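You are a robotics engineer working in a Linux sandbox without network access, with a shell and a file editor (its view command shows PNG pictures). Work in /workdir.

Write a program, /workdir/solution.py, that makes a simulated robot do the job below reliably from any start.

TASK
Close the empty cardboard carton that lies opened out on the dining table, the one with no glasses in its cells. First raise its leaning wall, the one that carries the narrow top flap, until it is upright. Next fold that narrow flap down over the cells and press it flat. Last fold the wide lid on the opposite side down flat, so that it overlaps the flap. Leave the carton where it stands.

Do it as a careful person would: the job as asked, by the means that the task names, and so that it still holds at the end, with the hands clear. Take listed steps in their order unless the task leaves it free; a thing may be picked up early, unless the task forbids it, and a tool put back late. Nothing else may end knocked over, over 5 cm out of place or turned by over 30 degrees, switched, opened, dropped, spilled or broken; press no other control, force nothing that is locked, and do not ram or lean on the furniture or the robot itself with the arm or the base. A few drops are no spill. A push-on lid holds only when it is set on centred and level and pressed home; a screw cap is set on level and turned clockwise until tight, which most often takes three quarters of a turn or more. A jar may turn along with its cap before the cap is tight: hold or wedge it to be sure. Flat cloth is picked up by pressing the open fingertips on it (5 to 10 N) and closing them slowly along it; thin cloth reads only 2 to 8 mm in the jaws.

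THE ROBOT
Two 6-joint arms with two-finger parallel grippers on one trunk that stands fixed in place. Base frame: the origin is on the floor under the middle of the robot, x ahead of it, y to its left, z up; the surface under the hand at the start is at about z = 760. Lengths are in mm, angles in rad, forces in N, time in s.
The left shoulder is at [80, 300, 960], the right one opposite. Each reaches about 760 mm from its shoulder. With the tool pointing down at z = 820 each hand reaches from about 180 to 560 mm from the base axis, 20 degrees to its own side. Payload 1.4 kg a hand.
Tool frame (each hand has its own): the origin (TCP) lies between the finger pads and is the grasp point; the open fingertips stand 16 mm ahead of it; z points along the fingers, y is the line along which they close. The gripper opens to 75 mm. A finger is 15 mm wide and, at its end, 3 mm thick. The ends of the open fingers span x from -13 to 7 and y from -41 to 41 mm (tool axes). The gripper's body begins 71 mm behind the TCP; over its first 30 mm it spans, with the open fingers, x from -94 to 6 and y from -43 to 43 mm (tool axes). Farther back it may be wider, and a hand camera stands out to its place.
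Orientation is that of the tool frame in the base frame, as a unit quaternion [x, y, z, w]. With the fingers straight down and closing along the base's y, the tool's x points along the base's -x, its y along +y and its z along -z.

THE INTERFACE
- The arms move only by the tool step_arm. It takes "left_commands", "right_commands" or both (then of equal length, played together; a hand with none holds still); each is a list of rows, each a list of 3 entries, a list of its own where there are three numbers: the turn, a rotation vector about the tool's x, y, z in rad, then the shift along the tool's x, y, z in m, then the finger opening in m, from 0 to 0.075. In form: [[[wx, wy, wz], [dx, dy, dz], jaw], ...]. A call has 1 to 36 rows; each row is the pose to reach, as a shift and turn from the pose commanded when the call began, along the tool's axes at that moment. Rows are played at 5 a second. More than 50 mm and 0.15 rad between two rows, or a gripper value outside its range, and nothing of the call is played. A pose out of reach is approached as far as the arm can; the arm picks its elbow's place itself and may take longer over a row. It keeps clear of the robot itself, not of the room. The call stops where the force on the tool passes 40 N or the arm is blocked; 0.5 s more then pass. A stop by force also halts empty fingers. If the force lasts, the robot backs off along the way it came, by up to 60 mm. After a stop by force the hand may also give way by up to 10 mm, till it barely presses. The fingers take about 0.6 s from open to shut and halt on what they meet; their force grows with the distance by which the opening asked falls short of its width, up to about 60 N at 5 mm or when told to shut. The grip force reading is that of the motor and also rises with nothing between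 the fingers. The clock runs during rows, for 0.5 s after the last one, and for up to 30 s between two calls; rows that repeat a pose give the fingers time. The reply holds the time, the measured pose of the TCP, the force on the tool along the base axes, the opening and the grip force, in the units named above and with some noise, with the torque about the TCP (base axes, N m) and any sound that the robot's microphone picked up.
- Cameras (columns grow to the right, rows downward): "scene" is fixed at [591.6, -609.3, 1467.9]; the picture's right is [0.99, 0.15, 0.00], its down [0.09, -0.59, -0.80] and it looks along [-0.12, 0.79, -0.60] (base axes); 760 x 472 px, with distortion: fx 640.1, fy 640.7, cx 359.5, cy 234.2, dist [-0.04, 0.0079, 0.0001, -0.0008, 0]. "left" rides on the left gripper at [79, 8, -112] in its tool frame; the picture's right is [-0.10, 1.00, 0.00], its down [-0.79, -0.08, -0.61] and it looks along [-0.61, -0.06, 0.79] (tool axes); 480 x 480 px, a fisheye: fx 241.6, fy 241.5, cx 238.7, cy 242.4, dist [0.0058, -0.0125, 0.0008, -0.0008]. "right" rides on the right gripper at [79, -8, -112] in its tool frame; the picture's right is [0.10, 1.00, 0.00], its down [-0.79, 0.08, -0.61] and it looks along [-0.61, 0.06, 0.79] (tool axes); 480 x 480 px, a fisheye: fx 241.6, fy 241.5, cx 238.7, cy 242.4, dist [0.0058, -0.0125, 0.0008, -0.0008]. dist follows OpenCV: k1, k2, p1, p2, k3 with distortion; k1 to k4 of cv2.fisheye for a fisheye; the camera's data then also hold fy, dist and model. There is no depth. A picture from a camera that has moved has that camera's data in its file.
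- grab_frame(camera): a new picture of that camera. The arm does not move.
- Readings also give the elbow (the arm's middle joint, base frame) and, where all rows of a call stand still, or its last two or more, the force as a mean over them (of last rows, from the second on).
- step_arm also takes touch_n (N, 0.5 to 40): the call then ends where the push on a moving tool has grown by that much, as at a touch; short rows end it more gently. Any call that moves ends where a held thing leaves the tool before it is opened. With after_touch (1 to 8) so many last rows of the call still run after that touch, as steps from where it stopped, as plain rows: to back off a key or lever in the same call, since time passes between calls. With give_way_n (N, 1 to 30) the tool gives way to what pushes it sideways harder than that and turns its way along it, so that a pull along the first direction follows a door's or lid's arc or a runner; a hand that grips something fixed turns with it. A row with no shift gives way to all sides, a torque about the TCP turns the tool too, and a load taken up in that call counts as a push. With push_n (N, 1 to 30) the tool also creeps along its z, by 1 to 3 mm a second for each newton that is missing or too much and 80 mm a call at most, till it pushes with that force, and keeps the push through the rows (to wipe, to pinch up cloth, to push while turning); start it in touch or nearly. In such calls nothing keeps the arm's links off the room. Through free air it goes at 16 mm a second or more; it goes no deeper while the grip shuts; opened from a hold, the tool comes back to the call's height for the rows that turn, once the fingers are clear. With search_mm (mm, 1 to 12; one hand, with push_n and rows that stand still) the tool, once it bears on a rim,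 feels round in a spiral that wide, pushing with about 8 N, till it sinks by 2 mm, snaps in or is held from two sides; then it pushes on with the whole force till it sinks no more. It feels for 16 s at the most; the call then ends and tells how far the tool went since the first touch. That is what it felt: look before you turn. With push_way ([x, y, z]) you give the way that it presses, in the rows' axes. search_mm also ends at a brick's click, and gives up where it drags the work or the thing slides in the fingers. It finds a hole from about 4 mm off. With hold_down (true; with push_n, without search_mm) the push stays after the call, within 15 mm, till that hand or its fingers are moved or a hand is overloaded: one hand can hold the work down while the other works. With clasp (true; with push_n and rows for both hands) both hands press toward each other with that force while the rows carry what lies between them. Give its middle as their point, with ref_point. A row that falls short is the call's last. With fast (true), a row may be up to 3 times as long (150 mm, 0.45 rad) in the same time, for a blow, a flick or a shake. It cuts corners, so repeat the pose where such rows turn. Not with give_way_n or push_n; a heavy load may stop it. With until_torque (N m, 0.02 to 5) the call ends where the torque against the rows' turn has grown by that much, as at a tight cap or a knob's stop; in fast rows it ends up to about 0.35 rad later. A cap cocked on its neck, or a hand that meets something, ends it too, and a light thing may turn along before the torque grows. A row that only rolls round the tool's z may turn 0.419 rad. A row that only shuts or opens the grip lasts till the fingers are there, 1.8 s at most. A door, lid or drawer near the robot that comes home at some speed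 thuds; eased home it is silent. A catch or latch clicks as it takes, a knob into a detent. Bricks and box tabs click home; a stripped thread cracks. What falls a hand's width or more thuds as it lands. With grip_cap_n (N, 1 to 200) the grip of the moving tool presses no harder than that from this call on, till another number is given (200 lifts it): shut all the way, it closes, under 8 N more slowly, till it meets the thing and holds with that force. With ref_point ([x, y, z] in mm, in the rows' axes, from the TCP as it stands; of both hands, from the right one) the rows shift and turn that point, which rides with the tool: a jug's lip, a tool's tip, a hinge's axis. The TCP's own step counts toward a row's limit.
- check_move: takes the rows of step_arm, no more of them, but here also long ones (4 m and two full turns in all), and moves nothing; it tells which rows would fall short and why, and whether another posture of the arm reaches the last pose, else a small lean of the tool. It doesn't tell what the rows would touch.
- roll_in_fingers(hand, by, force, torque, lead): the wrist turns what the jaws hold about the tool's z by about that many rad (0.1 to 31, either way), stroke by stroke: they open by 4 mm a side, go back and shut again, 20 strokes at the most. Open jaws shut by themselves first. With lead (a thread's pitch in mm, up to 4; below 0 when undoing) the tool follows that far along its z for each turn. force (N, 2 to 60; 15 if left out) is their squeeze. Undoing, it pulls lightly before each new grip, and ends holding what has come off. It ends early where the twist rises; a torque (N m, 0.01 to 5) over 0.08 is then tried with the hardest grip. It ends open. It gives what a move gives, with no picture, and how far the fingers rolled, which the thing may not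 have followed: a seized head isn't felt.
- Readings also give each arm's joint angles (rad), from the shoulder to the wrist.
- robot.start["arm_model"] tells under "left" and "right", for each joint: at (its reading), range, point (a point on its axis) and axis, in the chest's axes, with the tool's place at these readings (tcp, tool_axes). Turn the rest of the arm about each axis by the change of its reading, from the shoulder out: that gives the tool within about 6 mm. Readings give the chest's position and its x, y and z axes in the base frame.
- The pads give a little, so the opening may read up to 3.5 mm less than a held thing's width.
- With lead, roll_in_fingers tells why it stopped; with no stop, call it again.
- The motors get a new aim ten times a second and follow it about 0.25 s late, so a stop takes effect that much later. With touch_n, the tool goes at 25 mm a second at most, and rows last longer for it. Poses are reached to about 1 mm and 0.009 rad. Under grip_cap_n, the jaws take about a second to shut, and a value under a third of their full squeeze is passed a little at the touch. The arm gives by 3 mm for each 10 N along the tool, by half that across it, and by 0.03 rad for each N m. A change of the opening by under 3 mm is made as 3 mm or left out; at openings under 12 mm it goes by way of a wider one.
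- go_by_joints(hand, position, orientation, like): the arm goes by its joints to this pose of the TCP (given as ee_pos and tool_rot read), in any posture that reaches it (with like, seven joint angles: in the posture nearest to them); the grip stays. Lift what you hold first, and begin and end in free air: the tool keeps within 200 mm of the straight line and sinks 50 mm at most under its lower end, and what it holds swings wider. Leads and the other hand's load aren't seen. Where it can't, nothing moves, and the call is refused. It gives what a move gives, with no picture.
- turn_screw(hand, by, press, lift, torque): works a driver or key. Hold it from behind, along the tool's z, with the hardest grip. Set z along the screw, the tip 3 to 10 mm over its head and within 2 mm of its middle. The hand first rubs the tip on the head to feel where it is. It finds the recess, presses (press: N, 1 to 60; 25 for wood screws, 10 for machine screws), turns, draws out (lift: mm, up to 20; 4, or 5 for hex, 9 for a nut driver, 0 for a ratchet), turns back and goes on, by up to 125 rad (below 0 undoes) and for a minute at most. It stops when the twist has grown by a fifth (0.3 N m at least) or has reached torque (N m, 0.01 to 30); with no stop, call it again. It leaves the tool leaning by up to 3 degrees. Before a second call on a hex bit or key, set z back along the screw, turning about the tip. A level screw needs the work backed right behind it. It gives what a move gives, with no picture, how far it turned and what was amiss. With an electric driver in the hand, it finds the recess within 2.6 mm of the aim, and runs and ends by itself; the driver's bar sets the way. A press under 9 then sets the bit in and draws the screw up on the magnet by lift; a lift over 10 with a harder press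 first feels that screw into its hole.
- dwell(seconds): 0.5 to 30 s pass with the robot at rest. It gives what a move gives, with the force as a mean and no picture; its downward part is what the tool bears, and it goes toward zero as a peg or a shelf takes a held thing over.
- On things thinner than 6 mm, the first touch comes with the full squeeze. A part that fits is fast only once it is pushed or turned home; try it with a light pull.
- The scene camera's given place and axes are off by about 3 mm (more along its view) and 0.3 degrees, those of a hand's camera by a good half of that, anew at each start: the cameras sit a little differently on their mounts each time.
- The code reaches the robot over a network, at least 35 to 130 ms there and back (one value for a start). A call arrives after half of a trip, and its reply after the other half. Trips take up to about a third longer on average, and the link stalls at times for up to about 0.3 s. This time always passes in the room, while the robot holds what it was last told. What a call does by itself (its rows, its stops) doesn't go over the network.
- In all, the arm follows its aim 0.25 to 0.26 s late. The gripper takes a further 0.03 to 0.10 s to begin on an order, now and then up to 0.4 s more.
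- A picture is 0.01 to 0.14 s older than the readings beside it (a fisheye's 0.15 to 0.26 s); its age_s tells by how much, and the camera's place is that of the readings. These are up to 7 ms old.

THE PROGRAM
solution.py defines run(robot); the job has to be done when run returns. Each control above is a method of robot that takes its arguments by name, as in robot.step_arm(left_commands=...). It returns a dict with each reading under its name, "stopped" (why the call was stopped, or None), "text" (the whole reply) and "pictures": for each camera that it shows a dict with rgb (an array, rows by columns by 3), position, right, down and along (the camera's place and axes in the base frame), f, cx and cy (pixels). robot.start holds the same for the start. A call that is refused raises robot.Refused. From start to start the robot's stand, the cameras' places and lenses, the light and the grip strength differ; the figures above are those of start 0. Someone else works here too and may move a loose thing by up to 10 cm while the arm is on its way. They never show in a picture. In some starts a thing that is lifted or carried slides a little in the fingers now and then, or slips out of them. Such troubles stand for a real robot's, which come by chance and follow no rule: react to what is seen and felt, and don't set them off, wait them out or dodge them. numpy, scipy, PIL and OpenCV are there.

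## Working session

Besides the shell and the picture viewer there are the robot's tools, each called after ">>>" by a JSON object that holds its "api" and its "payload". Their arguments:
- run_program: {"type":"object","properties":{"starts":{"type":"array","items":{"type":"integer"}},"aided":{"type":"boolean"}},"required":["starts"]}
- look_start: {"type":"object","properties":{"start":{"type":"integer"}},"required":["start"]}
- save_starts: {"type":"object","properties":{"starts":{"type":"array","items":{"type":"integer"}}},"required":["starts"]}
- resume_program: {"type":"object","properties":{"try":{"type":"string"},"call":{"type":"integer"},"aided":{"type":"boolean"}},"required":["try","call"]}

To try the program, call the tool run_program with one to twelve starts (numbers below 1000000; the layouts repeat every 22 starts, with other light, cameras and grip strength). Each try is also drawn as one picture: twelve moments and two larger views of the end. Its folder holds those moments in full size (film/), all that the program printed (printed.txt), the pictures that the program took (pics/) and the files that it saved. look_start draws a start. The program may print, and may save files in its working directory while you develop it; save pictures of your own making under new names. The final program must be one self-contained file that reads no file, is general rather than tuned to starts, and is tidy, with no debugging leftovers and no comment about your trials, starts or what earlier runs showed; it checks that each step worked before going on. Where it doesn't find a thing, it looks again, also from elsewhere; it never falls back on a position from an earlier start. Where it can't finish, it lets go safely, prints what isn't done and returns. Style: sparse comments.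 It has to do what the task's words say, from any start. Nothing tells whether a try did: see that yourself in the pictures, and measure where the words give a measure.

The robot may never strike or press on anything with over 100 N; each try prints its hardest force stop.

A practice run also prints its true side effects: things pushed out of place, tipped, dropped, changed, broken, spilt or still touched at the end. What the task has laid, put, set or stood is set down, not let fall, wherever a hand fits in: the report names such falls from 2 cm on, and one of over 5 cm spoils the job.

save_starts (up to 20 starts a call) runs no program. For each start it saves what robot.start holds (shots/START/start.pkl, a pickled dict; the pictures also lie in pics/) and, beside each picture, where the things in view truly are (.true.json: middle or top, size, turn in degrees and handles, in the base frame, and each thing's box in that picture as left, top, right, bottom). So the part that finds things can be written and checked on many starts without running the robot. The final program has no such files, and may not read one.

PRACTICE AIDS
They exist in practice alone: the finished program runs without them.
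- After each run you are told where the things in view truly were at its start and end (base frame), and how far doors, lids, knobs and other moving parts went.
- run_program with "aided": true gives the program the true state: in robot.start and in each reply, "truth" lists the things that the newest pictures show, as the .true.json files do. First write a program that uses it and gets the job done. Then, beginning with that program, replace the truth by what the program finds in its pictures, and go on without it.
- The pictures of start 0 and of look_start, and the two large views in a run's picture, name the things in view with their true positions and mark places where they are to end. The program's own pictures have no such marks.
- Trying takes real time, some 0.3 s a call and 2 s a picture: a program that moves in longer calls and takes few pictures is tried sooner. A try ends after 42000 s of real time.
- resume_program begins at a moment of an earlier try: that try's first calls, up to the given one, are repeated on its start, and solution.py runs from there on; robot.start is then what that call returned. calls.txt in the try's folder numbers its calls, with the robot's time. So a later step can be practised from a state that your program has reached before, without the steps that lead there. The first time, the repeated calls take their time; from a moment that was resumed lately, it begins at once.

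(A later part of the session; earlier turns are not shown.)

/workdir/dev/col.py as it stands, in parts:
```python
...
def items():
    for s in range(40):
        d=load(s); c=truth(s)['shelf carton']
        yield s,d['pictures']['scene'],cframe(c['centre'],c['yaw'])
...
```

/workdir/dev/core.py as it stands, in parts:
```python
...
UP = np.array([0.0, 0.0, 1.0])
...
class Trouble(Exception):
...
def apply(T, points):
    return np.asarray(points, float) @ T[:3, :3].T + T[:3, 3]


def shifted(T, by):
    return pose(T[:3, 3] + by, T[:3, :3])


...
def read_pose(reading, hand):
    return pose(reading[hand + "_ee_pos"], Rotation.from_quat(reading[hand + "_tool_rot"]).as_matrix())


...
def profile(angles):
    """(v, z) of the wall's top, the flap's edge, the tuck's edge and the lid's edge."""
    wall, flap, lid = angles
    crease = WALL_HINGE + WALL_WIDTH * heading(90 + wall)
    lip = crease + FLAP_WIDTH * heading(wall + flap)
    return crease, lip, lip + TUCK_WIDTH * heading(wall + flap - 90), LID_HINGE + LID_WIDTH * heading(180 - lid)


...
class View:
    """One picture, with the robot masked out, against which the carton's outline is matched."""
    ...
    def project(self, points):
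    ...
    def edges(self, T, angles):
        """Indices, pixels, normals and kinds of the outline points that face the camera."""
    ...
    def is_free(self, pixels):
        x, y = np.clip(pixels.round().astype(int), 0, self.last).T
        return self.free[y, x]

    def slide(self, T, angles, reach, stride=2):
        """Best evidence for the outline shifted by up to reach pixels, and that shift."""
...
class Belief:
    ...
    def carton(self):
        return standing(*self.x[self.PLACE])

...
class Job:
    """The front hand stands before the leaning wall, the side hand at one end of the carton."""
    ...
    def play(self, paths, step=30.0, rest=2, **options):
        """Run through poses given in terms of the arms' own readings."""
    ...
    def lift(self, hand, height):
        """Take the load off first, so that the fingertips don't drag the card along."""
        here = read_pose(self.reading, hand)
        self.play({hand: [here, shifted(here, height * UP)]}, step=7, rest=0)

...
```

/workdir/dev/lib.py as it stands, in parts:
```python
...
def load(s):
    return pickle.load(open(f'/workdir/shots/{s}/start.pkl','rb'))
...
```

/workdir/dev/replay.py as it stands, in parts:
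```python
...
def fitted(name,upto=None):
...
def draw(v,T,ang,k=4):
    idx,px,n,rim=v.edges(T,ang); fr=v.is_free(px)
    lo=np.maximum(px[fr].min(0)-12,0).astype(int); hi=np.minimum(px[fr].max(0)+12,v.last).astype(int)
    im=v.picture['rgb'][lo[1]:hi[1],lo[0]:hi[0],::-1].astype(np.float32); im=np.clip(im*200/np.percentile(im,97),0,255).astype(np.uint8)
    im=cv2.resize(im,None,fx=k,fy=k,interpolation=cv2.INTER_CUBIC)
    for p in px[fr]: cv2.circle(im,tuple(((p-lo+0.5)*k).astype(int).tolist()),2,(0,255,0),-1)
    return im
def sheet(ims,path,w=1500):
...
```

>>> {"api": "run_program", "payload": {"starts": [0,1,2,3,4,5], "aided": true}}

```text
start 0: the program ran to its end; ended at 221 s after 108 calls; force stops 0; side effects: empty carton was pushed out of place; picture: runs/014_start0/film.png
truly, at the start (base frame, mm): shelf carton front wall middle [520.0, 88.0, 785.0], turned to 45.2 degrees (shut 0.0, open 90.0); shelf carton top flap middle [490.0, 118.0, 827.0], turned to 90.0 degrees (shut 0.0, open 100.0); shelf carton lid middle [659.0, -51.0, 892.0], turned to 100.0 degrees (shut 0.0, open 100.0); shelf carton slotted tuck middle [482.0, 126.0, 853.0], turned to 0.0 degrees (shut 0.0, open 80.0); round tray middle [587.0, -346.0, 772.0], turned -135.0 degrees; shelf carton middle [594.0, 14.0, 793.0], turned -135.0 degrees; shelf carton back wall middle [652.0, -43.0, 796.0], turned to 0.0 degrees (shut 0.0, open 90.0); coaster middle [742.0, -530.0, 763.0], turned -135.0 degrees; coaster middle [665.0, -636.0, 763.0], turned -115.0 degrees
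truly, at the end (base frame, mm): shelf carton front wall middle [476.0, 139.0, 795.0], turned to -0.0 degrees (shut 0.0, open 90.0); shelf carton top flap middle [497.0, 122.0, 828.0], turned to -0.0 degrees (shut 0.0, open 100.0); shelf carton lid middle [555.0, 77.0, 830.0], turned to -0.0 degrees (shut 0.0, open 100.0); round tray middle [587.0, -346.0, 772.0], turned -135.0 degrees; shelf carton middle [540.0, 88.0, 793.0], turned -128.0 degrees; shelf carton back wall middle [604.0, 38.0, 796.0], turned to -0.0 degrees (shut 0.0, open 90.0)
truly, parts that move: shelf carton front wall turns from 0 (shut) to 90 (open) degrees: 45.2 at the start, -0 to 46.4 on the way, -0 at the end; shelf carton top flap turns from 0 (shut) to 100 (open) degrees: 90 at the start, -0 to 90.2 on the way, -0 at the end; shelf carton lid turns from 0 (shut) to 100 (open) degrees: 100 at the start, -0 to 100.5 on the way, -0 at the end; shelf carton slotted tuck turns from 0 (shut) to 80 (open) degrees: 0 at the start, 0 to 0.1 on the way, 0.1 at the end; shelf carton back wall turns from 0 (shut) to 90 (open) degrees: 0 at the start, 0 to 2.1 on the way, -0 at the end; table carton front wall turns from 0 (shut) to 90 (open) degrees: -0 at the start, -0 to -0 on the way, -0 at the end; table carton top flap turns from 0 (shut) to 100 (open) degrees: -0 at the start, -0 to -0 on the way, -0 at the end; table carton slotted tuck turns from 0 (shut) to 80 (open) degrees: 0 at the start, 0 to 0 on the way, 0 at the end
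MOVED [-61.   73.2] 8 mode 1 | 540,89,793 -128 t0 46.0 90.2 100.1 0.0 0.0
/workdir/dev/rec/591_-609 cpu 61 ['TROUBLE the carton has moved']

start 1: the program ran to its end; ended at 205 s after 97 calls; force stops 0; side effects: empty carton was pushed out of place; picture: runs/014_start1/film.png
truly, at the start (base frame, mm): shelf carton front wall middle [449.0, 18.0, 785.0], turned to 45.2 degrees (shut 0.0, open 90.0); shelf carton top flap middle [419.0, 47.0, 827.0], turned to 90.0 degrees (shut 0.0, open 100.0); shelf carton lid middle [589.0, -122.0, 892.0], turned to 100.0 degrees (shut 0.0, open 100.0); round tray middle [516.0, -417.0, 772.0], turned -135.0 degrees; shelf carton slotted tuck middle [411.0, 56.0, 853.0], turned to 0.0 degrees (shut 0.0, open 80.0); shelf carton back wall middle [581.0, -114.0, 796.0], turned to 0.0 degrees (shut 0.0, open 90.0); shelf carton middle [523.0, -57.0, 793.0], turned -135.0 degrees; coaster middle [672.0, -601.0, 763.0], turned -135.0 degrees; index card middle [778.0, -495.0, 760.0], turned -131.0 degrees
truly, at the end (base frame, mm): shelf carton front wall middle [560.0, 24.0, 795.0], turned to -0.0 degrees (shut 0.0, open 90.0); shelf carton top flap middle [579.0, 4.0, 828.0], turned to -0.0 degrees (shut 0.0, open 100.0); shelf carton lid middle [629.0, -50.0, 830.0], turned to -0.0 degrees (shut 0.0, open 100.0); round tray middle [516.0, -417.0, 772.0], turned -135.0 degrees; shelf carton back wall middle [672.0, -95.0, 796.0], turned to -0.0 degrees (shut 0.0, open 90.0); shelf carton middle [616.0, -36.0, 793.0], turned -137.0 degrees; coaster middle [672.0, -601.0, 763.0], turned -135.0 degrees
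truly, parts that move: shelf carton front wall turns from 0 (shut) to 90 (open) degrees: 45.2 at the start, -0 to 45.7 on the way, -0 at the end; shelf carton top flap turns from 0 (shut) to 100 (open) degrees: 90 at the start, -0 to 90.3 on the way, -0 at the end; shelf carton lid turns from 0 (shut) to 100 (open) degrees: 100 at the start, -0 to 100.4 on the way, -0 at the end; shelf carton slotted tuck turns from 0 (shut) to 80 (open) degrees: 0 at the start, 0 to 0.1 on the way, 0.1 at the end; shelf carton back wall turns from 0 (shut) to 90 (open) degrees: 0 at the start, 0 to 0.4 on the way, -0 at the end; table carton front wall turns from 0 (shut) to 90 (open) degrees: -0 at the start, -0 to -0 on the way, -0 at the end; table carton top flap turns from 0 (shut) to 100 (open) degrees: -0 at the start, -0 to -0 on the way, -0 at the end; table carton lid turns from 0 (shut) to 100 (open) degrees: 11.9 at the start, 11.9 to 11.9 on the way, 11.9 at the end
MOVED [95.6 21.3] -4 mode 0 | 615,-35,793 -137 t0 45.5 90.1 100.0 0.0 0.1
/workdir/dev/rec/926_93 cpu 67 []

start 2: the program ran to its end; ended at 232 s after 109 calls; force stops 0; side effects: empty carton was pushed out of place; picture: runs/014_start2/film.png
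truly, at the start (base frame, mm): shelf carton front wall middle [484.0, 53.0, 785.0], turned to 45.2 degrees (shut 0.0, open 90.0); shelf carton top flap middle [455.0, 83.0, 827.0], turned to 90.0 degrees (shut 0.0, open 100.0); shelf carton lid middle [624.0, -87.0, 892.0], turned to 100.0 degrees (shut 0.0, open 100.0); round tray middle [552.0, -382.0, 772.0], turned -135.0 degrees; shelf carton slotted tuck middle [446.0, 91.0, 853.0], turned to 0.0 degrees (shut 0.0, open 80.0); shelf carton back wall middle [616.0, -79.0, 796.0], turned to 0.0 degrees (shut 0.0, open 90.0); shelf carton middle [559.0, -21.0, 793.0], turned -135.0 degrees; coaster middle [707.0, -566.0, 763.0], turned -135.0 degrees
truly, at the end (base frame, mm): shelf carton front wall middle [448.0, 97.0, 795.0], turned to -0.0 degrees (shut 0.0, open 90.0); shelf carton top flap middle [468.0, 79.0, 828.0], turned to -0.0 degrees (shut 0.0, open 100.0); shelf carton lid middle [522.0, 29.0, 830.0], turned to -0.0 degrees (shut 0.0, open 100.0); round tray middle [552.0, -382.0, 772.0], turned -135.0 degrees; shelf carton middle [508.0, 42.0, 793.0], turned -133.0 degrees; shelf carton back wall middle [568.0, -13.0, 796.0], turned to -0.0 degrees (shut 0.0, open 90.0)
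truly, parts that move: shelf carton front wall turns from 0 (shut) to 90 (open) degrees: 45.2 at the start, -0 to 45.9 on the way, -0 at the end; shelf carton top flap turns from 0 (shut) to 100 (open) degrees: 90 at the start, -0 to 90.3 on the way, -0 at the end; shelf carton lid turns from 0 (shut) to 100 (open) degrees: 100 at the start, -0 to 100.5 on the way, -0 at the end; shelf carton slotted tuck turns from 0 (shut) to 80 (open) degrees: 0 at the start, 0 to 0.1 on the way, 0.1 at the end; shelf carton back wall turns from 0 (shut) to 90 (open) degrees: 0 at the start, 0 to 0.6 on the way, -0 at the end; table carton front wall turns from 0 (shut) to 90 (open) degrees: -0 at the start, -0 to -0 on the way, -0 at the end; table carton top flap turns from 0 (shut) to 100 (open) degrees: -0 at the start, -0 to -0 on the way, -0 at the end
MOVED [-56.4  62.3] 3 mode 1 | 508,43,793 -132 t0 45.7 90.2 100.1 0.0 0.0
/workdir/dev/rec/893_-481 cpu 68 ['TROUBLE the carton has moved']

start 3: the program ran to its end; ended at 232 s after 110 calls; force stops 0; side effects: empty carton was pushed out of place; picture: runs/014_start3/film.png
truly, at the start (base frame, mm): shelf carton front wall middle [520.0, 88.0, 785.0], turned to 45.2 degrees (shut 0.0, open 90.0); shelf carton top flap middle [490.0, 118.0, 827.0], turned to 90.0 degrees (shut 0.0, open 100.0); shelf carton lid middle [659.0, -51.0, 892.0], turned to 100.0 degrees (shut 0.0, open 100.0); shelf carton slotted tuck middle [482.0, 126.0, 853.0], turned to 0.0 degrees (shut 0.0, open 80.0); round tray middle [587.0, -346.0, 772.0], turned -135.0 degrees; shelf carton middle [594.0, 14.0, 793.0], turned -135.0 degrees; shelf carton back wall middle [652.0, -43.0, 796.0], turned to 0.0 degrees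 (shut 0.0, open 90.0); coaster middle [742.0, -530.0, 763.0], turned -135.0 degrees; coaster middle [665.0, -636.0, 763.0], turned -115.0 degrees
truly, at the end (base frame, mm): shelf carton front wall middle [581.0, 176.0, 795.0], turned to -0.0 degrees (shut 0.0, open 90.0); shelf carton top flap middle [596.0, 155.0, 828.0], turned to -0.0 degrees (shut 0.0, open 100.0); shelf carton lid middle [639.0, 95.0, 830.0], turned to -0.0 degrees (shut 0.0, open 100.0); round tray middle [587.0, -346.0, 772.0], turned -135.0 degrees; shelf carton middle [628.0, 110.0, 793.0], turned -144.0 degrees; shelf carton back wall middle [676.0, 44.0, 796.0], turned to -0.0 degrees (shut 0.0, open 90.0)
truly, parts that move: shelf carton front wall turns from 0 (shut) to 90 (open) degrees: 45.2 at the start, -0 to 46 on the way, -0 at the end; shelf carton top flap turns from 0 (shut) to 100 (open) degrees: 90 at the start, -0 to 90.3 on the way, -0 at the end; shelf carton lid turns from 0 (shut) to 100 (open) degrees: 100 at the start, -0 to 100.5 on the way, -0 at the end; shelf carton slotted tuck turns from 0 (shut) to 80 (open) degrees: 0 at the start, 0 to 0.1 on the way, 0.1 at the end; shelf carton back wall turns from 0 (shut) to 90 (open) degrees: 0 at the start, 0 to 0.5 on the way, -0 at the end; table carton front wall turns from 0 (shut) to 90 (open) degrees: -0 at the start, -0 to -0 on the way, -0 at the end; table carton top flap turns from 0 (shut) to 100 (open) degrees: -0 at the start, -0 to -0 on the way, -0 at the end
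MOVED [38.9 89. ] -11 mode 1 | 630,108,793 -145 t0 45.7 90.2 100.1 0.0 0.1
/workdir/dev/rec/912_302 cpu 67 ['TROUBLE the carton has moved']

start 4: the program ran to its end; ended at 220 s after 107 calls; force stops 0; side effects: empty carton was pushed out of place; picture: runs/014_start4/film.png
truly, at the start (base frame, mm): shelf carton front wall middle [449.0, 18.0, 785.0], turned to 45.2 degrees (shut 0.0, open 90.0); shelf carton top flap middle [419.0, 47.0, 827.0], turned to 90.0 degrees (shut 0.0, open 100.0); shelf carton lid middle [589.0, -122.0, 892.0], turned to 100.0 degrees (shut 0.0, open 100.0); round tray middle [516.0, -417.0, 772.0], turned -135.0 degrees; shelf carton slotted tuck middle [411.0, 56.0, 853.0], turned to 0.0 degrees (shut 0.0, open 80.0); shelf carton back wall middle [581.0, -114.0, 796.0], turned to 0.0 degrees (shut 0.0, open 90.0); shelf carton middle [523.0, -57.0, 793.0], turned -135.0 degrees; coaster middle [672.0, -601.0, 763.0], turned -135.0 degrees
truly, at the end (base frame, mm): shelf carton front wall middle [449.0, -69.0, 795.0], turned to -0.0 degrees (shut 0.0, open 90.0); shelf carton top flap middle [463.0, -91.0, 828.0], turned to -0.0 degrees (shut 0.0, open 100.0); shelf carton lid middle [501.0, -155.0, 830.0], turned to -0.0 degrees (shut 0.0, open 100.0); shelf carton back wall middle [534.0, -208.0, 796.0], turned to -0.0 degrees (shut 0.0, open 90.0); shelf carton middle [491.0, -138.0, 793.0], turned -149.0 degrees; round tray middle [516.0, -417.0, 772.0], turned -135.0 degrees
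truly, parts that move: shelf carton front wall turns from 0 (shut) to 90 (open) degrees: 45.2 at the start, -0 to 45.9 on the way, -0 at the end; shelf carton top flap turns from 0 (shut) to 100 (open) degrees: 90 at the start, -0 to 90.3 on the way, -0 at the end; shelf carton lid turns from 0 (shut) to 100 (open) degrees: 100 at the start, -0 to 100.4 on the way, -0 at the end; shelf carton slotted tuck turns from 0 (shut) to 80 (open) degrees: 0 at the start, 0 to 0.1 on the way, 0.1 at the end; shelf carton back wall turns from 0 (shut) to 90 (open) degrees: 0 at the start, 0 to 0.4 on the way, -0 at the end
MOVED [-31.4 -93.4] -14 mode 1 | 491,-139,793 -148 t0 45.7 90.1 100.1 0.0 0.1
/workdir/dev/rec/1045_128 cpu 70 ['TROUBLE the carton has moved']

start 5: the program ran to its end; ended at 232 s after 109 calls; force stops 0; side effects: empty carton was pushed out of place; picture: runs/014_start5/film.png
truly, at the start (base frame, mm): shelf carton front wall middle [484.0, 53.0, 785.0], turned to 45.2 degrees (shut 0.0, open 90.0); shelf carton top flap middle [455.0, 83.0, 827.0], turned to 90.0 degrees (shut 0.0, open 100.0); shelf carton lid middle [624.0, -87.0, 892.0], turned to 100.0 degrees (shut 0.0, open 100.0); round tray middle [552.0, -382.0, 772.0], turned -135.0 degrees; shelf carton slotted tuck middle [446.0, 91.0, 853.0], turned to 0.0 degrees (shut 0.0, open 80.0); shelf carton back wall middle [616.0, -79.0, 796.0], turned to 0.0 degrees (shut 0.0, open 90.0); shelf carton middle [559.0, -21.0, 793.0], turned -135.0 degrees; coaster middle [707.0, -566.0, 763.0], turned -135.0 degrees
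truly, at the end (base frame, mm): shelf carton front wall middle [541.0, 73.0, 795.0], turned to -0.0 degrees (shut 0.0, open 90.0); shelf carton top flap middle [564.0, 59.0, 828.0], turned to -0.0 degrees (shut 0.0, open 100.0); shelf carton lid middle [627.0, 21.0, 830.0], turned to -0.0 degrees (shut 0.0, open 100.0); round tray middle [552.0, -382.0, 772.0], turned -135.0 degrees; shelf carton middle [611.0, 31.0, 793.0], turned -121.0 degrees; shelf carton back wall middle [681.0, -12.0, 796.0], turned to -0.0 degrees (shut 0.0, open 90.0)
truly, parts that move: shelf carton front wall turns from 0 (shut) to 90 (open) degrees: 45.2 at the start, -0 to 45.7 on the way, -0 at the end; shelf carton top flap turns from 0 (shut) to 100 (open) degrees: 90 at the start, -0 to 90.3 on the way, -0 at the end; shelf carton lid turns from 0 (shut) to 100 (open) degrees: 100 at the start, -0 to 100.4 on the way, -0 at the end; shelf carton slotted tuck turns from 0 (shut) to 80 (open) degrees: 0 at the start, 0 to 0.1 on the way, 0.1 at the end; shelf carton back wall turns from 0 (shut) to 90 (open) degrees: 0 at the start, 0 to 0.6 on the way, -0 at the end; table carton front wall turns from 0 (shut) to 90 (open) degrees: -0 at the start, -0 to -0 on the way, -0 at the end; table carton top flap turns from 0 (shut) to 100 (open) degrees: -0 at the start, -0 to -0 on the way, -0 at the end; table carton slotted tuck turns from 0 (shut) to 80 (open) degrees: 0 at the start, 0 to 0 on the way, 0 at the end
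MOVED [48.9 57.2] 15 mode 1 | 609,32,793 -121 t0 45.5 90.1 100.1 0.0 0.3
/workdir/dev/rec/877_-457 cpu 76 ['TROUBLE the carton has moved']
```

```bash
cd /workdir/dev && cat > faults.py <<'E'
"""dev harness: inject faults"""
import sys; sys.path.insert(0,'/workdir/dev')
import numpy as np, core, wrap, json
from core import *
def main(r):
    key='%d_%d'%tuple(r.start['pictures']['scene']['position'][:2])
    mode=json.load(open('/workdir/dev/modes.json'))[key]; print('MODE',mode); wrap.log('MODE',mode)
    if mode in('raise_wall','fold_flap','fold_lid'):
        move=Job.move
        def m(s,paths,**k):
            (h,p),=list(paths.items())[:1]
            if sys._getframe(1).f_code.co_name==mode and len(p)>5:
                Job.move=move; move(s,{h:p[:int(len(p)*0.62)]},**k)
                s.aim[h]=read_pose(s.reading,h); s.adrift.add(h); raise Trouble('injected')
            move(s,paths,**k)
        Job.move=m
    if mode=='pinch':
        settle=Job.settle
        def st(s,h,goal,w):
            Job.settle=settle; settle(s,h,goal,w); s.play({h:[shifted(s.aim[h],35*UP)]},step=8)
        Job.settle=st
    if mode in('blind','allblind'):
        init=View.__init__
        def i(s,cam,pic,*a):
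            if cam=='scene' or mode=='allblind': pic=dict(pic,rgb=np.full_like(pic['rgb'],40))
            init(s,cam,pic,*a)
        View.__init__=i
    if mode=='ajar':
        back=Job.step_back
        def b(s):
            Job.step_back=back; s.lift(s.side,25)
            s.play({s.front:[shifted(s.aim[s.front],-16*s.belief.carton[:3,1])]},step=3); back(s)
        Job.step_back=b
    core.run(r)
def run(robot): wrap.run(robot,main)
E
echo '{"591_-609":"raise_wall","926_93":"fold_flap","893_-481":"fold_lid","912_302":"pinch","1045_128":"blind","877_-457":"ajar","1000_63":"allblind"}' > modes.json
cat > /workdir/solution.py <<'E'
import sys; sys.path.insert(0,'/workdir/dev')
from faults import run
E
```

```text
(no output)
```

>>> {"api": "run_program", "payload": {"starts": [0,1,2,3,4,5,6], "aided": true}}

```text
start 0: the program ran to its end; ended at 189 s after 93 calls; force stops 0; side effects: none; picture: runs/015_start0/film.png
truly, at the start (base frame, mm): shelf carton front wall middle [520.0, 88.0, 785.0], turned to 45.2 degrees (shut 0.0, open 90.0); shelf carton top flap middle [490.0, 118.0, 827.0], turned to 90.0 degrees (shut 0.0, open 100.0); shelf carton lid middle [659.0, -51.0, 892.0], turned to 100.0 degrees (shut 0.0, open 100.0); shelf carton slotted tuck middle [482.0, 126.0, 853.0], turned to 0.0 degrees (shut 0.0, open 80.0); round tray middle [587.0, -346.0, 772.0], turned -135.0 degrees; shelf carton middle [594.0, 14.0, 793.0], turned -135.0 degrees; shelf carton back wall middle [652.0, -43.0, 796.0], turned to 0.0 degrees (shut 0.0, open 90.0); coaster middle [742.0, -530.0, 763.0], turned -135.0 degrees; coaster middle [665.0, -636.0, 763.0], turned -115.0 degrees
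truly, at the end (base frame, mm): shelf carton front wall middle [537.0, 71.0, 795.0], turned to -0.0 degrees (shut 0.0, open 90.0); shelf carton top flap middle [556.0, 52.0, 828.0], turned to -0.0 degrees (shut 0.0, open 100.0); shelf carton lid middle [608.0, 0.0, 830.0], turned to -0.0 degrees (shut 0.0, open 100.0); round tray middle [587.0, -346.0, 772.0], turned -135.0 degrees; shelf carton middle [595.0, 13.0, 793.0], turned -135.0 degrees; shelf carton back wall middle [653.0, -44.0, 796.0], turned to -0.0 degrees (shut 0.0, open 90.0)
truly, parts that move: shelf carton front wall turns from 0 (shut) to 90 (open) degrees: 45.2 at the start, -0 to 45.6 on the way, -0 at the end; shelf carton top flap turns from 0 (shut) to 100 (open) degrees: 90 at the start, -0 to 90.3 on the way, -0 at the end; shelf carton lid turns from 0 (shut) to 100 (open) degrees: 100 at the start, -0 to 100.5 on the way, -0 at the end; shelf carton slotted tuck turns from 0 (shut) to 80 (open) degrees: 0 at the start, 0 to 0.1 on the way, 0.1 at the end; shelf carton back wall turns from 0 (shut) to 90 (open) degrees: 0 at the start, 0 to 0.3 on the way, -0 at the end; table carton front wall turns from 0 (shut) to 90 (open) degrees: -0 at the start, -0 to -0 on the way, -0 at the end; table carton top flap turns from 0 (shut) to 100 (open) degrees: -0 at the start, -0 to -0 on the way, -0 at the end; table carton slotted tuck turns from 0 (shut) to 80 (open) degrees: 0 at the start, 0 to 0 on the way, 0 at the end
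MODE raise_wall
/workdir/dev/rec/591_-609 cpu 53 ['TROUBLE injected']

start 1: the program ran to its end; ended at 188 s after 90 calls; force stops 0; side effects: none; picture: runs/015_start1/film.png
truly, at the start (base frame, mm): shelf carton front wall middle [449.0, 18.0, 785.0], turned to 45.2 degrees (shut 0.0, open 90.0); shelf carton top flap middle [419.0, 47.0, 827.0], turned to 90.0 degrees (shut 0.0, open 100.0); shelf carton lid middle [589.0, -122.0, 892.0], turned to 100.0 degrees (shut 0.0, open 100.0); round tray middle [516.0, -417.0, 772.0], turned -135.0 degrees; shelf carton slotted tuck middle [411.0, 56.0, 853.0], turned to 0.0 degrees (shut 0.0, open 80.0); shelf carton back wall middle [581.0, -114.0, 796.0], turned to 0.0 degrees (shut 0.0, open 90.0); shelf carton middle [523.0, -57.0, 793.0], turned -135.0 degrees; coaster middle [672.0, -601.0, 763.0], turned -135.0 degrees; index card middle [778.0, -495.0, 760.0], turned -131.0 degrees
truly, at the end (base frame, mm): shelf carton front wall middle [467.0, 0.0, 795.0], turned to -0.0 degrees (shut 0.0, open 90.0); shelf carton top flap middle [486.0, -18.0, 828.0], turned to -0.0 degrees (shut 0.0, open 100.0); shelf carton lid middle [538.0, -71.0, 830.0], turned to -0.0 degrees (shut 0.0, open 100.0); round tray middle [516.0, -417.0, 772.0], turned -135.0 degrees; shelf carton back wall middle [582.0, -115.0, 796.0], turned to -0.0 degrees (shut 0.0, open 90.0); shelf carton middle [525.0, -57.0, 793.0], turned -135.0 degrees
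truly, parts that move: shelf carton front wall turns from 0 (shut) to 90 (open) degrees: 45.2 at the start, -0 to 45.5 on the way, -0 at the end; shelf carton top flap turns from 0 (shut) to 100 (open) degrees: 90 at the start, -0 to 90.1 on the way, -0 at the end; shelf carton lid turns from 0 (shut) to 100 (open) degrees: 100 at the start, -0 to 100.4 on the way, -0 at the end; shelf carton slotted tuck turns from 0 (shut) to 80 (open) degrees: 0 at the start, 0 to 0.1 on the way, 0.1 at the end; shelf carton back wall turns from 0 (shut) to 90 (open) degrees: 0 at the start, 0 to 0.5 on the way, -0 at the end; table carton front wall turns from 0 (shut) to 90 (open) degrees: -0 at the start, -0 to -0 on the way, -0 at the end; table carton top flap turns from 0 (shut) to 100 (open) degrees: -0 at the start, -0 to -0 on the way, -0 at the end
MODE fold_flap
/workdir/dev/rec/926_93 cpu 59 ['TROUBLE injected']

start 2: the program ran to its end; ended at 186 s after 87 calls; force stops 0; side effects: none; picture: runs/015_start2/film.png
truly, at the start (base frame, mm): shelf carton front wall middle [484.0, 53.0, 785.0], turned to 45.2 degrees (shut 0.0, open 90.0); shelf carton top flap middle [455.0, 83.0, 827.0], turned to 90.0 degrees (shut 0.0, open 100.0); shelf carton lid middle [624.0, -87.0, 892.0], turned to 100.0 degrees (shut 0.0, open 100.0); round tray middle [552.0, -382.0, 772.0], turned -135.0 degrees; shelf carton slotted tuck middle [446.0, 91.0, 853.0], turned to 0.0 degrees (shut 0.0, open 80.0); shelf carton back wall middle [616.0, -79.0, 796.0], turned to 0.0 degrees (shut 0.0, open 90.0); shelf carton middle [559.0, -21.0, 793.0], turned -135.0 degrees; coaster middle [707.0, -566.0, 763.0], turned -135.0 degrees
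truly, at the end (base frame, mm): shelf carton front wall middle [501.0, 38.0, 795.0], turned to 0.0 degrees (shut 0.0, open 90.0); shelf carton top flap middle [519.0, 19.0, 828.0], turned to -0.0 degrees (shut 0.0, open 100.0); shelf carton lid middle [571.0, -34.0, 830.0], turned to -0.0 degrees (shut 0.0, open 100.0); round tray middle [552.0, -382.0, 772.0], turned -135.0 degrees; shelf carton back wall middle [615.0, -78.0, 796.0], turned to -0.0 degrees (shut 0.0, open 90.0); shelf carton middle [558.0, -20.0, 793.0], turned -135.0 degrees
truly, parts that move: shelf carton front wall turns from 0 (shut) to 90 (open) degrees: 45.2 at the start, -0 to 45.7 on the way, 0 at the end; shelf carton top flap turns from 0 (shut) to 100 (open) degrees: 90 at the start, -0 to 90.1 on the way, -0 at the end; shelf carton lid turns from 0 (shut) to 100 (open) degrees: 100 at the start, -0 to 100.4 on the way, -0 at the end; shelf carton slotted tuck turns from 0 (shut) to 80 (open) degrees: 0 at the start, 0 to 0.1 on the way, 0.1 at the end; shelf carton back wall turns from 0 (shut) to 90 (open) degrees: 0 at the start, 0 to 0.3 on the way, -0 at the end; table carton front wall turns from 0 (shut) to 90 (open) degrees: -0 at the start, -0 to -0 on the way, -0 at the end; table carton top flap turns from 0 (shut) to 100 (open) degrees: -0 at the start, -0 to -0 on the way, -0 at the end
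MODE fold_lid
/workdir/dev/rec/893_-481 cpu 52 ['TROUBLE injected']

start 3: the program ran to its end; ended at 132 s after 67 calls; force stops 0; side effects: none; picture: runs/015_start3/film.png
truly, at the start (base frame, mm): shelf carton front wall middle [520.0, 88.0, 785.0], turned to 45.2 degrees (shut 0.0, open 90.0); shelf carton top flap middle [490.0, 118.0, 827.0], turned to 90.0 degrees (shut 0.0, open 100.0); shelf carton lid middle [659.0, -51.0, 892.0], turned to 100.0 degrees (shut 0.0, open 100.0); shelf carton slotted tuck middle [482.0, 126.0, 853.0], turned to 0.0 degrees (shut 0.0, open 80.0); round tray middle [587.0, -346.0, 772.0], turned -135.0 degrees; shelf carton middle [594.0, 14.0, 793.0], turned -135.0 degrees; shelf carton back wall middle [652.0, -43.0, 796.0], turned to 0.0 degrees (shut 0.0, open 90.0); coaster middle [742.0, -530.0, 763.0], turned -135.0 degrees; coaster middle [665.0, -636.0, 763.0], turned -115.0 degrees
truly, at the end (base frame, mm): shelf carton front wall middle [534.0, 74.0, 795.0], turned to -0.0 degrees (shut 0.0, open 90.0); shelf carton top flap middle [552.0, 55.0, 828.0], turned to -0.0 degrees (shut 0.0, open 100.0); shelf carton lid middle [604.0, 3.0, 830.0], turned to -0.0 degrees (shut 0.0, open 100.0); round tray middle [587.0, -346.0, 772.0], turned -135.0 degrees; shelf carton back wall middle [648.0, -42.0, 796.0], turned to -0.0 degrees (shut 0.0, open 90.0); shelf carton middle [591.0, 16.0, 793.0], turned -135.0 degrees
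truly, parts that move: shelf carton front wall turns from 0 (shut) to 90 (open) degrees: 45.2 at the start, -0 to 45.7 on the way, -0 at the end; shelf carton top flap turns from 0 (shut) to 100 (open) degrees: 90 at the start, -0 to 90.1 on the way, -0 at the end; shelf carton lid turns from 0 (shut) to 100 (open) degrees: 100 at the start, -0 to 100.4 on the way, -0 at the end; shelf carton slotted tuck turns from 0 (shut) to 80 (open) degrees: 0 at the start, 0 to 0.1 on the way, 0.1 at the end; shelf carton back wall turns from 0 (shut) to 90 (open) degrees: 0 at the start, 0 to 0.3 on the way, -0 at the end; table carton top flap turns from 0 (shut) to 100 (open) degrees: -0 at the start, -0 to -0 on the way, -0 at the end; table carton front wall turns from 0 (shut) to 90 (open) degrees: -0 at the start, -0 to -0 on the way, -0 at the end
MODE pinch
/workdir/dev/rec/912_302 cpu 31 []

start 4: the program ran to its end; ended at 153 s after 67 calls; force stops 0; side effects: none; picture: runs/015_start4/film.png
truly, at the start (base frame, mm): shelf carton front wall middle [449.0, 18.0, 785.0], turned to 45.2 degrees (shut 0.0, open 90.0); shelf carton top flap middle [419.0, 47.0, 827.0], turned to 90.0 degrees (shut 0.0, open 100.0); shelf carton lid middle [589.0, -122.0, 892.0], turned to 100.0 degrees (shut 0.0, open 100.0); round tray middle [516.0, -417.0, 772.0], turned -135.0 degrees; shelf carton slotted tuck middle [411.0, 56.0, 853.0], turned to 0.0 degrees (shut 0.0, open 80.0); shelf carton back wall middle [581.0, -114.0, 796.0], turned to 0.0 degrees (shut 0.0, open 90.0); shelf carton middle [523.0, -57.0, 793.0], turned -135.0 degrees; coaster middle [672.0, -601.0, 763.0], turned -135.0 degrees
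truly, at the end (base frame, mm): shelf carton front wall middle [469.0, 0.0, 795.0], turned to -0.0 degrees (shut 0.0, open 90.0); shelf carton top flap middle [487.0, -19.0, 828.0], turned to -0.0 degrees (shut 0.0, open 100.0); shelf carton lid middle [539.0, -71.0, 830.0], turned to -0.0 degrees (shut 0.0, open 100.0); round tray middle [516.0, -417.0, 772.0], turned -135.0 degrees; shelf carton back wall middle [583.0, -116.0, 796.0], turned to -0.0 degrees (shut 0.0, open 90.0); shelf carton middle [526.0, -58.0, 793.0], turned -135.0 degrees
truly, parts that move: shelf carton front wall turns from 0 (shut) to 90 (open) degrees: 45.2 at the start, -0 to 45.4 on the way, -0 at the end; shelf carton top flap turns from 0 (shut) to 100 (open) degrees: 90 at the start, -0 to 90 on the way, -0 at the end; shelf carton lid turns from 0 (shut) to 100 (open) degrees: 100 at the start, -0 to 100.4 on the way, -0 at the end; shelf carton slotted tuck turns from 0 (shut) to 80 (open) degrees: 0 at the start, 0 to 0.1 on the way, 0.1 at the end; shelf carton back wall turns from 0 (shut) to 90 (open) degrees: 0 at the start, 0 to 0.3 on the way, -0 at the end; table carton front wall turns from 0 (shut) to 90 (open) degrees: -0 at the start, -0 to -0 on the way, -0 at the end; table carton top flap turns from 0 (shut) to 100 (open) degrees: -0 at the start, -0 to -0 on the way, -0 at the end
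MODE blind
/workdir/dev/rec/1045_128 cpu 61 []

start 5: the program ran to its end; ended at 163 s after 83 calls; force stops 0; side effects: none; picture: runs/015_start5/film.png
truly, at the start (base frame, mm): shelf carton front wall middle [484.0, 53.0, 785.0], turned to 45.2 degrees (shut 0.0, open 90.0); shelf carton top flap middle [455.0, 83.0, 827.0], turned to 90.0 degrees (shut 0.0, open 100.0); shelf carton lid middle [624.0, -87.0, 892.0], turned to 100.0 degrees (shut 0.0, open 100.0); round tray middle [552.0, -382.0, 772.0], turned -135.0 degrees; shelf carton slotted tuck middle [446.0, 91.0, 853.0], turned to 0.0 degrees (shut 0.0, open 80.0); shelf carton back wall middle [616.0, -79.0, 796.0], turned to 0.0 degrees (shut 0.0, open 90.0); shelf carton middle [559.0, -21.0, 793.0], turned -135.0 degrees; coaster middle [707.0, -566.0, 763.0], turned -135.0 degrees
truly, at the end (base frame, mm): shelf carton front wall middle [502.0, 33.0, 795.0], turned to -0.0 degrees (shut 0.0, open 90.0); shelf carton top flap middle [521.0, 14.0, 828.0], turned to -0.0 degrees (shut 0.0, open 100.0); shelf carton lid middle [573.0, -38.0, 830.0], turned to -0.0 degrees (shut 0.0, open 100.0); round tray middle [552.0, -382.0, 772.0], turned -135.0 degrees; shelf carton back wall middle [617.0, -83.0, 796.0], turned to -0.0 degrees (shut 0.0, open 90.0); shelf carton middle [560.0, -25.0, 793.0], turned -135.0 degrees
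truly, parts that move: shelf carton front wall turns from 0 (shut) to 90 (open) degrees: 45.2 at the start, -0 to 45.3 on the way, -0 at the end; shelf carton top flap turns from 0 (shut) to 100 (open) degrees: 90 at the start, -0 to 90.2 on the way, -0 at the end; shelf carton lid turns from 0 (shut) to 100 (open) degrees: 100 at the start, -0 to 100.3 on the way, -0 at the end; shelf carton slotted tuck turns from 0 (shut) to 80 (open) degrees: 0 at the start, 0 to 0.1 on the way, 0.1 at the end; shelf carton back wall turns from 0 (shut) to 90 (open) degrees: 0 at the start, 0 to 0.4 on the way, -0 at the end; table carton front wall turns from 0 (shut) to 90 (open) degrees: -0 at the start, -0 to -0 on the way, -0 at the end; table carton top flap turns from 0 (shut) to 100 (open) degrees: -0 at the start, -0 to -0 on the way, -0 at the end
MODE ajar
/workdir/dev/rec/877_-457 cpu 39 []

start 6: the program ran to its end; ended at 109 s after 95 calls; force stops 0; side effects: none; picture: runs/015_start6/film.png
truly, at the start (base frame, mm): shelf carton front wall middle [520.0, 88.0, 785.0], turned to 45.2 degrees (shut 0.0, open 90.0); shelf carton top flap middle [490.0, 118.0, 827.0], turned to 90.0 degrees (shut 0.0, open 100.0); shelf carton lid middle [659.0, -51.0, 892.0], turned to 100.0 degrees (shut 0.0, open 100.0); shelf carton slotted tuck middle [482.0, 126.0, 853.0], turned to 0.0 degrees (shut 0.0, open 80.0); round tray middle [587.0, -346.0, 772.0], turned -135.0 degrees; shelf carton middle [594.0, 14.0, 793.0], turned -135.0 degrees; shelf carton back wall middle [652.0, -43.0, 796.0], turned to 0.0 degrees (shut 0.0, open 90.0); coaster middle [742.0, -530.0, 763.0], turned -135.0 degrees; coaster middle [665.0, -636.0, 763.0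], turned -115.0 degrees
truly, at the end (base frame, mm): shelf carton front wall middle [520.0, 88.0, 785.0], turned to 45.2 degrees (shut 0.0, open 90.0); shelf carton top flap middle [490.0, 118.0, 827.0], turned to 90.0 degrees (shut 0.0, open 100.0); shelf carton lid middle [659.0, -51.0, 892.0], turned to 100.0 degrees (shut 0.0, open 100.0); shelf carton slotted tuck middle [482.0, 126.0, 853.0], turned to 0.0 degrees (shut 0.0, open 80.0); round tray middle [587.0, -346.0, 772.0], turned -135.0 degrees; shelf carton middle [594.0, 14.0, 793.0], turned -135.0 degrees; shelf carton back wall middle [652.0, -43.0, 796.0], turned to 0.0 degrees (shut 0.0, open 90.0)
truly, parts that move: shelf carton front wall turns from 0 (shut) to 90 (open) degrees: 45.2 at the start, 45.2 to 45.2 on the way, 45.2 at the end; shelf carton top flap turns from 0 (shut) to 100 (open) degrees: 90 at the start, 90 to 90 on the way, 90 at the end; shelf carton lid turns from 0 (shut) to 100 (open) degrees: 100 at the start, 100 to 100 on the way, 100 at the end; shelf carton slotted tuck turns from 0 (shut) to 80 (open) degrees: 0 at the start, 0 to 0 on the way, 0 at the end; shelf carton back wall turns from 0 (shut) to 90 (open) degrees: 0 at the start, 0 to 0 on the way, 0 at the end
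MODE allblind
Not done: raise the wall, fold the flap, fold the lid (the carton is nowhere to be seen).
/workdir/dev/rec/1000_63 cpu 16 ['TROUBLE the carton is nowhere to be seen', 'TROUBLE the carton is nowhere to be seen', 'TROUBLE the carton is nowhere to be seen', 'TROUBLE the carton is nowhere to be seen', 'TROUBLE the carton is nowhere to be seen']
```

```bash
cd /workdir/dev && grep -v -E '^     (fit|scan)' rec/912_302.txt | sed -n 5,20p | cut -c1-190; for f in 591_-609 926_93 893_-481 1045_128; do echo == $f; grep -E 'LOOK|TROUBLE' rec/$f.txt | cut -c1-150 | grep -A3 -E 'TROUBLE|find 0' | head -6; done;  echo == ajar; grep -v -E '^     (fit|scan)' rec/877_-457.txt | tail -26 | cut -c1-190
```

```text
26 hold_by_divider r tip[ 73.4  30.6 110. ] lag[3.  4.1 5.1] F[ 4.2 -1.4 -0.5] g29.6 l tip[  27.9 -203.1  135.8] lag[-2.2  1.8  1. ] F[-0.8 -0.1  2.8] g0.0   | 594,14,793 -135 t0 45.2 90.0 1
  LOOK hold_by_divider 3 of 3 [594.1   9.4 759.4] -135.0 [ 43.5  91.3 100.1] | 594,14,793 -135 t0 45.2 90.0 100.0 0.0 0.0
34 hold_by_divider r tip[67.  30.9 56.4] lag[-0.   3.5  7.8] F[-0.7  1.3  2.3] g29.6   | 594,14,793 -135 t0 45.2 90.0 100.0 0.0 0.0
  LOOK hold_by_divider 2 of 2 [593.4   9.4 759.3] -135.1 [ 43.4  91.5 100.2] | 594,14,793 -135 t0 45.2 90.0 100.0 0.0 0.0
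37 settle r tip[66.9 29.8 52.6] lag[-0.2  3.9  7.5] F[0.4 1.1 0.9] g29.6   | 594,14,793 -135 t0 45.2 90.0 100.0 0.0 0.0
38 settle r tip[64.9 26.3 51.2] lag[-1.4  2.7  8.3] F[-0.6  1.6  2.4] g29.6   | 594,14,793 -135 t0 45.2 90.0 100.0 0.0 0.0
39 settle r tip[66.1 25.8 49.4] lag[-2.2  1.8  8.5] F[1.  0.7 2.5] g29.6   | 594,14,793 -135 t0 45.2 90.0 100.0 0.0 0.0
41 st r tip[70.3 24.1 65.2] lag[  1.4   0.3 -10.4] F[ 0.1  0.4 -2.4] g29.6   | 594,14,793 -135 t0 45.2 90.0 100.0 0.0 0.0
44 hold_by_divider r tip[69.7 24.9 67.6] lag[ 1.3  0.7 -8. ] F[-1.8  1.6 -0.1] g1.2   | 591,17,793 -136 t0 45.6 90.0 100.0 0.0 0.1
  LOOK measure 3 of 3 [590.5  12.9 759.2] -135.8 [ 43.5  91.8 100.2] | 591,17,793 -136 t0 45.6 90.0 100.0 0.0 0.1
48 raise_wall l tip[  29.  -130.3   36.1] lag[-1.2 -1.2  7. ] F[ 0.  -1.6  2.5] g0.0   | 590,17,793 -135 t0 45.7 90.1 100.1 0.0 0.1
52 raise_wall l tip[ 31.1 -87.8  52.5] lag[ 1.4 -2.1 -3.5] F[ 1.1 -2.3 -0.3] g0.0   | 590,17,793 -135 t0 11.7 90.1 100.1 0.0 0.1
54 press l tip[ 30.4 -83.5  54.7] lag[ 1.2 -1.9 -1.6] F[ 0.1 -2.8 -0.1] g0.0   | 590,17,793 -135 t0 6.6 90.1 100.1 0.0 0.1
55 press l tip[ 30.3 -78.3  58.3] lag[ 0.  -0.5  2.1] F[ 0.9 -1.5  1.4] g0.0   | 590,17,793 -135 t0 0.6 90.1 100.1 0.0 0.1
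59 raise_wall l tip[  33.9 -149.2  135. ] lag[ 3.1  0.9 -4.1] F[-1.1  1.5 -2.2] g0.0   | 590,18,793 -135 t0 0.6 90.1 100.1 0.0 0.1
  LOOK measure 3 of 3 [589.8  12.8 759. ] -135.4 [ -0.3  91.8 100.3] | 590,18,793 -135 t0 0.6 90.1 100.1 0.0 0.1
== 591_-609
TROUBLE injected
  LOOK find 1 of 1 [596.1  15.5 758.8] -134.4 [41.6 91.1 99.3] | 595,13,793 -134 t0 37.1 90.2 100.1 0.0 0.1
  LOOK survey 3 of 3 [597.3  13.3 759.2] -134.3 [38.7 89.5 99.5] | 595,13,793 -134 t0 37.1 90.2 100.1 0.0 0.1
  LOOK hold_by_divider 3 of 3 [597.8  13.4 759.1] -134.3 [38.2 89.8 99.4] | 595,13,793 -134 t0 37.1 90.2 100.1 0.0 0.1
== 926_93
TROUBLE injected
  LOOK find 1 of 1 [518.2 -58.8 759. ] -135.1 [ -0.3  35.9 101.3] | 525,-58,793 -135 t0 -0.0 61.4 100.1 0.1 0.3
  LOOK survey 3 of 3 [517.6 -59.  758.8] -135.2 [  0.2  58.1 101.2] | 525,-58,793 -135 t0 -0.0 61.4 100.1 0.1 0.3
  LOOK hold_by_divider 3 of 3 [517.5 -59.4 758.7] -135.2 [  0.3  58.7 101.1] | 525,-58,793 -135 t0 -0.0 61.4 100.1 0.1 0.3
== 893_-481
TROUBLE injected
  LOOK find 1 of 1 [554.3 -21.  758.4] -135.3 [-0.4  0.5 41.3] | 557,-20,793 -136 t0 0.0 -0.0 41.2 0.1 -0.0
  LOOK survey 3 of 3 [553.5 -22.6 758.3] -135.3 [-0.5  1.4 40.9] | 557,-20,793 -136 t0 0.0 -0.0 41.2 0.1 -0.0
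  LOOK measure 3 of 3 [554.8 -21.8 758. ] -135.5 [-0.5  1.3 41. ] | 558,-20,793 -135 t0 -0.0 -0.0 41.0 0.1 -0.0
== 1045_128
  LOOK find 0 of 1 [  0.   0. 760.] -360.0 [ 45.  90. 100.] | 523,-57,793 -135 t0 45.2 90.0 100.0 0.0 0.0
  LOOK find 2 of 3 [531.9 -58.5 760. ] -135.4 [45.8 90.9 99.5] | 523,-57,793 -135 t0 45.2 90.0 100.0 0.0 0.0
  LOOK survey 2 of 3 [531.5 -49.5 760.1] -133.9 [32.7 90.6 99.5] | 523,-57,793 -135 t0 45.2 90.0 100.0 0.0 0.0
  LOOK hold_by_divider 2 of 3 [532.6 -45.6 759.4] -133.1 [33.  90.6 99.3] | 523,-57,793 -135 t0 45.2 90.0 100.0 0.0 0.0
== ajar
113 press r tip[ 54.3 -15.6  79.9] lag[-5.9  0.6  9.2] F[-0.7  0.6  3.4] g0.0   | 558,-23,793 -135 t0 -0.0 -0.0 -0.0 0.1 -0.0
114 press r tip[ 52.4 -14.7  79.9] lag[-7.6  1.2 12.9] F[0.5 0.8 4. ] g0.0   | 558,-23,793 -135 t0 -0.0 -0.0 -0.0 0.1 -0.0
115 press r tip[ 49.2 -13.2  79.5] lag[-11.    2.8  16.1] F[-0.1  1.1  3.8] g0.0   | 558,-23,793 -135 t0 -0.0 -0.0 -0.0 0.1 -0.0
117 lift r tip[ 54.6 -16.3  89. ] lag[  5.7  -2.5 -15. ] F[ 1.  -1.  -3.5] g0.0   | 558,-23,793 -135 t0 -0.0 -0.0 -0.0 0.1 -0.0
120 b l tip[ 12.8 -74.4  68. ] lag[-1.3  9.8 10.6] F[-0.7  4.1 -0.1] g0.0   | 558,-23,793 -135 t0 4.3 -0.0 1.7 0.1 0.0
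122 lift l tip[ 13.9 -76.5  86.2] lag[ 0.9 -2.1 -7.1] F[-1.1  2.  -2.5] g0.0   | 558,-23,793 -135 t0 4.3 -0.0 1.7 0.1 0.0
124 lift r tip[ 59.5 -19.4  98.8] lag[  5.3  -2.9 -14.7] F[-0.1  0.5 -4.2] g0.0   | 558,-23,793 -135 t0 4.3 -0.0 1.7 0.1 0.0
126 step_back l tip[  12.6 -169.9  160.1] lag[ 2.5 -0.  -5.1] F[-0.9  1.6 -1.5] g0.0 r tip[165.7   9.8 164.5] lag[  0.7  -4.6 -10. ] F[-1.7 -1.4 -1.8] g0.0   | 558,-23,793 -135 t0 4.3 -0.0 1
  LOOK measure 3 of 3 [563.2 -28.6 758.6] -135.3 [4.1 0.1 1. ] | 558,-23,793 -135 t0 4.3 -0.0 1.7 0.1 0.0
132 hold_down r tip[59.5 38.  87.8] lag[-0.4 -2.1  2. ] F[-0.9  0.4  1.1] g0.0   | 558,-23,793 -135 t0 4.3 -0.0 1.7 0.0
133 settle r tip[61.  39.9 85. ] lag[ 0.2 -1.9  2.4] F[-0.1 -0.7  1.8] g0.0   | 558,-23,793 -135 t0 4.3 -0.0 1.7 0.0
134 press r tip[60.1 40.5 82.7] lag[-0.3 -2.   3.4] F[ 0.  -0.6  2.4] g0.0   | 558,-23,793 -135 t0 4.3 -0.0 1.7 0.0
136 press r tip[57.5 41.6 81.8] lag[-2.7 -0.2  6.8] F[ 1.1 -1.5  2.7] g0.0   | 558,-23,793 -135 t0 4.2 -0.0 1.6 0.1
137 press r tip[55.3 43.4 81.3] lag[-5.4  1.4 10.3] F[ 0.3 -1.   1.3] g0.0   | 558,-23,793 -135 t0 4.1 -0.0 1.5 0.1
138 press r tip[52.6 44.9 81.9] lag[-7.8  2.7 13.8] F[ 0.7 -1.1  3.4] g0.0   | 558,-23,793 -135 t0 4.0 -0.0 1.4 0.2
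141 raise_wall l tip[  29.6 -102.3   56.9] lag[-0.5 -1.3  4.3] F[ 0.6 -2.   2.1] g0.0   | 558,-23,793 -135 t0 3.9 -0.0 1.3 0.2
143 raise_wall l tip[ 29.6 -87.5  59.9] lag[-0.7 -1.2  4.1] F[ 0.8 -2.   2. ] g0.0   | 558,-23,793 -135 t0 3.0 -0.0 0.9 0.2
144 press l tip[ 29.9 -84.6  59.7] lag[-0.2 -2.5  3.9] F[ 0.7 -3.3  1.5] g0.0   | 558,-23,793 -135 t0 0.4 -0.0 -0.0 -0.0
146 press l tip[ 30.8 -81.4  59.1] lag[ 0.6 -3.3  2.4] F[ 0.7 -3.5  1.9] g0.0   | 560,-25,793 -135 t0 -0.0 -0.0 -0.0 -0.0
149 raise_wall l tip[  32.  -153.1  134. ] lag[ 2.3 -2.7 -5.9] F[ 0.3  0.8 -2. ] g0.0   | 560,-25,793 -135 t0 -0.0 -0.0 -0.0 -0.0
151 lift l tip[  33.1 -154.6  151.9] lag[ 0.7 -1.6 -7. ] F[ 1.8 -0.3 -3. ] g0.0   | 560,-25,793 -135 t0 -0.0 -0.0 -0.0 -0.0
153 lift r tip[56.8 39.1 92.2] lag[  4.   -4.2 -13.6] F[-0.1 -0.3 -3.2] g0.0   | 560,-25,793 -135 t0 -0.0 -0.0 -0.0 -0.0
155 step_back l tip[  12.1 -171.3  160.2] lag[ 1.7 -1.  -4.9] F[ 0.9 -0.4 -1.8] g0.0 r tip[168.7  13.1 162.2] lag[  4.1  -1.7 -12.9] F[ 0.3  0.9 -2.1] g0.0   | 560,-25,793 -135 t0 -0.0 -0.0 
  LOOK measure 3 of 3 [564.8 -29.5 758.5] -135.2 [ 0.1  0.2 -0.1] | 560,-25,793 -135 t0 -0.0 -0.0 -0.0 -0.0
160 travel l tip[-113.7 -351.8  191.4] lag[0.5 1.  0.6] F[-0.7  2.   1.6] g0.0   | 560,-25,793 -135 t0 -0.0 -0.0 -0.0 -0.0
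163 travel r tip[311.9  68.  189. ] lag[-0.6 -2.7 -0.8] F[-0.8 -0.2  2.3] g0.0   | 560,-25,793 -135 t0 -0.0 -0.0 -0.0 -0.0
```

```bash
cd /workdir/dev && python - <<'E'
from replay import *
F=fitted('1045_128',3)
print([v.camera for v,*_ in F])
ims=[]
for v,T,_,a in F[-3:]:
    im=draw(v,T,a,3)
    idx,px,n,rim=v.edges(T,a); fr=v.is_free(px); lo=np.maximum(px[fr].min(0)-12,0).astype(int)
    t=core.profile(a)[2]
    for p in v.project(core.apply(T,[(u,*t) for u in range(-104,105,8)])): cv2.circle(im,tuple(((p-lo+0.5)*3).astype(int).tolist()),2,(255,0,255),-1)
    ims.append(im)
    s=[]
    for w in range(24,60,2): s.append(v.slide(T,np.array([w,90,100.]),4)[0])
    print(v.camera,np.array(s))
sheet(ims,'/workdir/v/a.png',2000)
E
```

```text
['scene', 'scene', 'left', 'right', 'scene', 'right', 'left']
scene [ 81.7  82.4  85.4  87.6  90.7  93.9  96.7 100.3 104.4 107.3 108.1 107.3 105.2 101.5  98.3  96.3  94.5  93.1]
right [64.3 65.2 65.9 66.9 67.5 69.6 70.8 72.4 74.  74.8 76.2 75.5 74.4 72.6 71.3 69.7 68.5 67.2]
left [67.  69.8 71.1 73.2 84.1 93.8 73.8 70.5 71.  71.8 78.2 80.5 75.4 76.  76.1 77.2 77.8 75. ]
```

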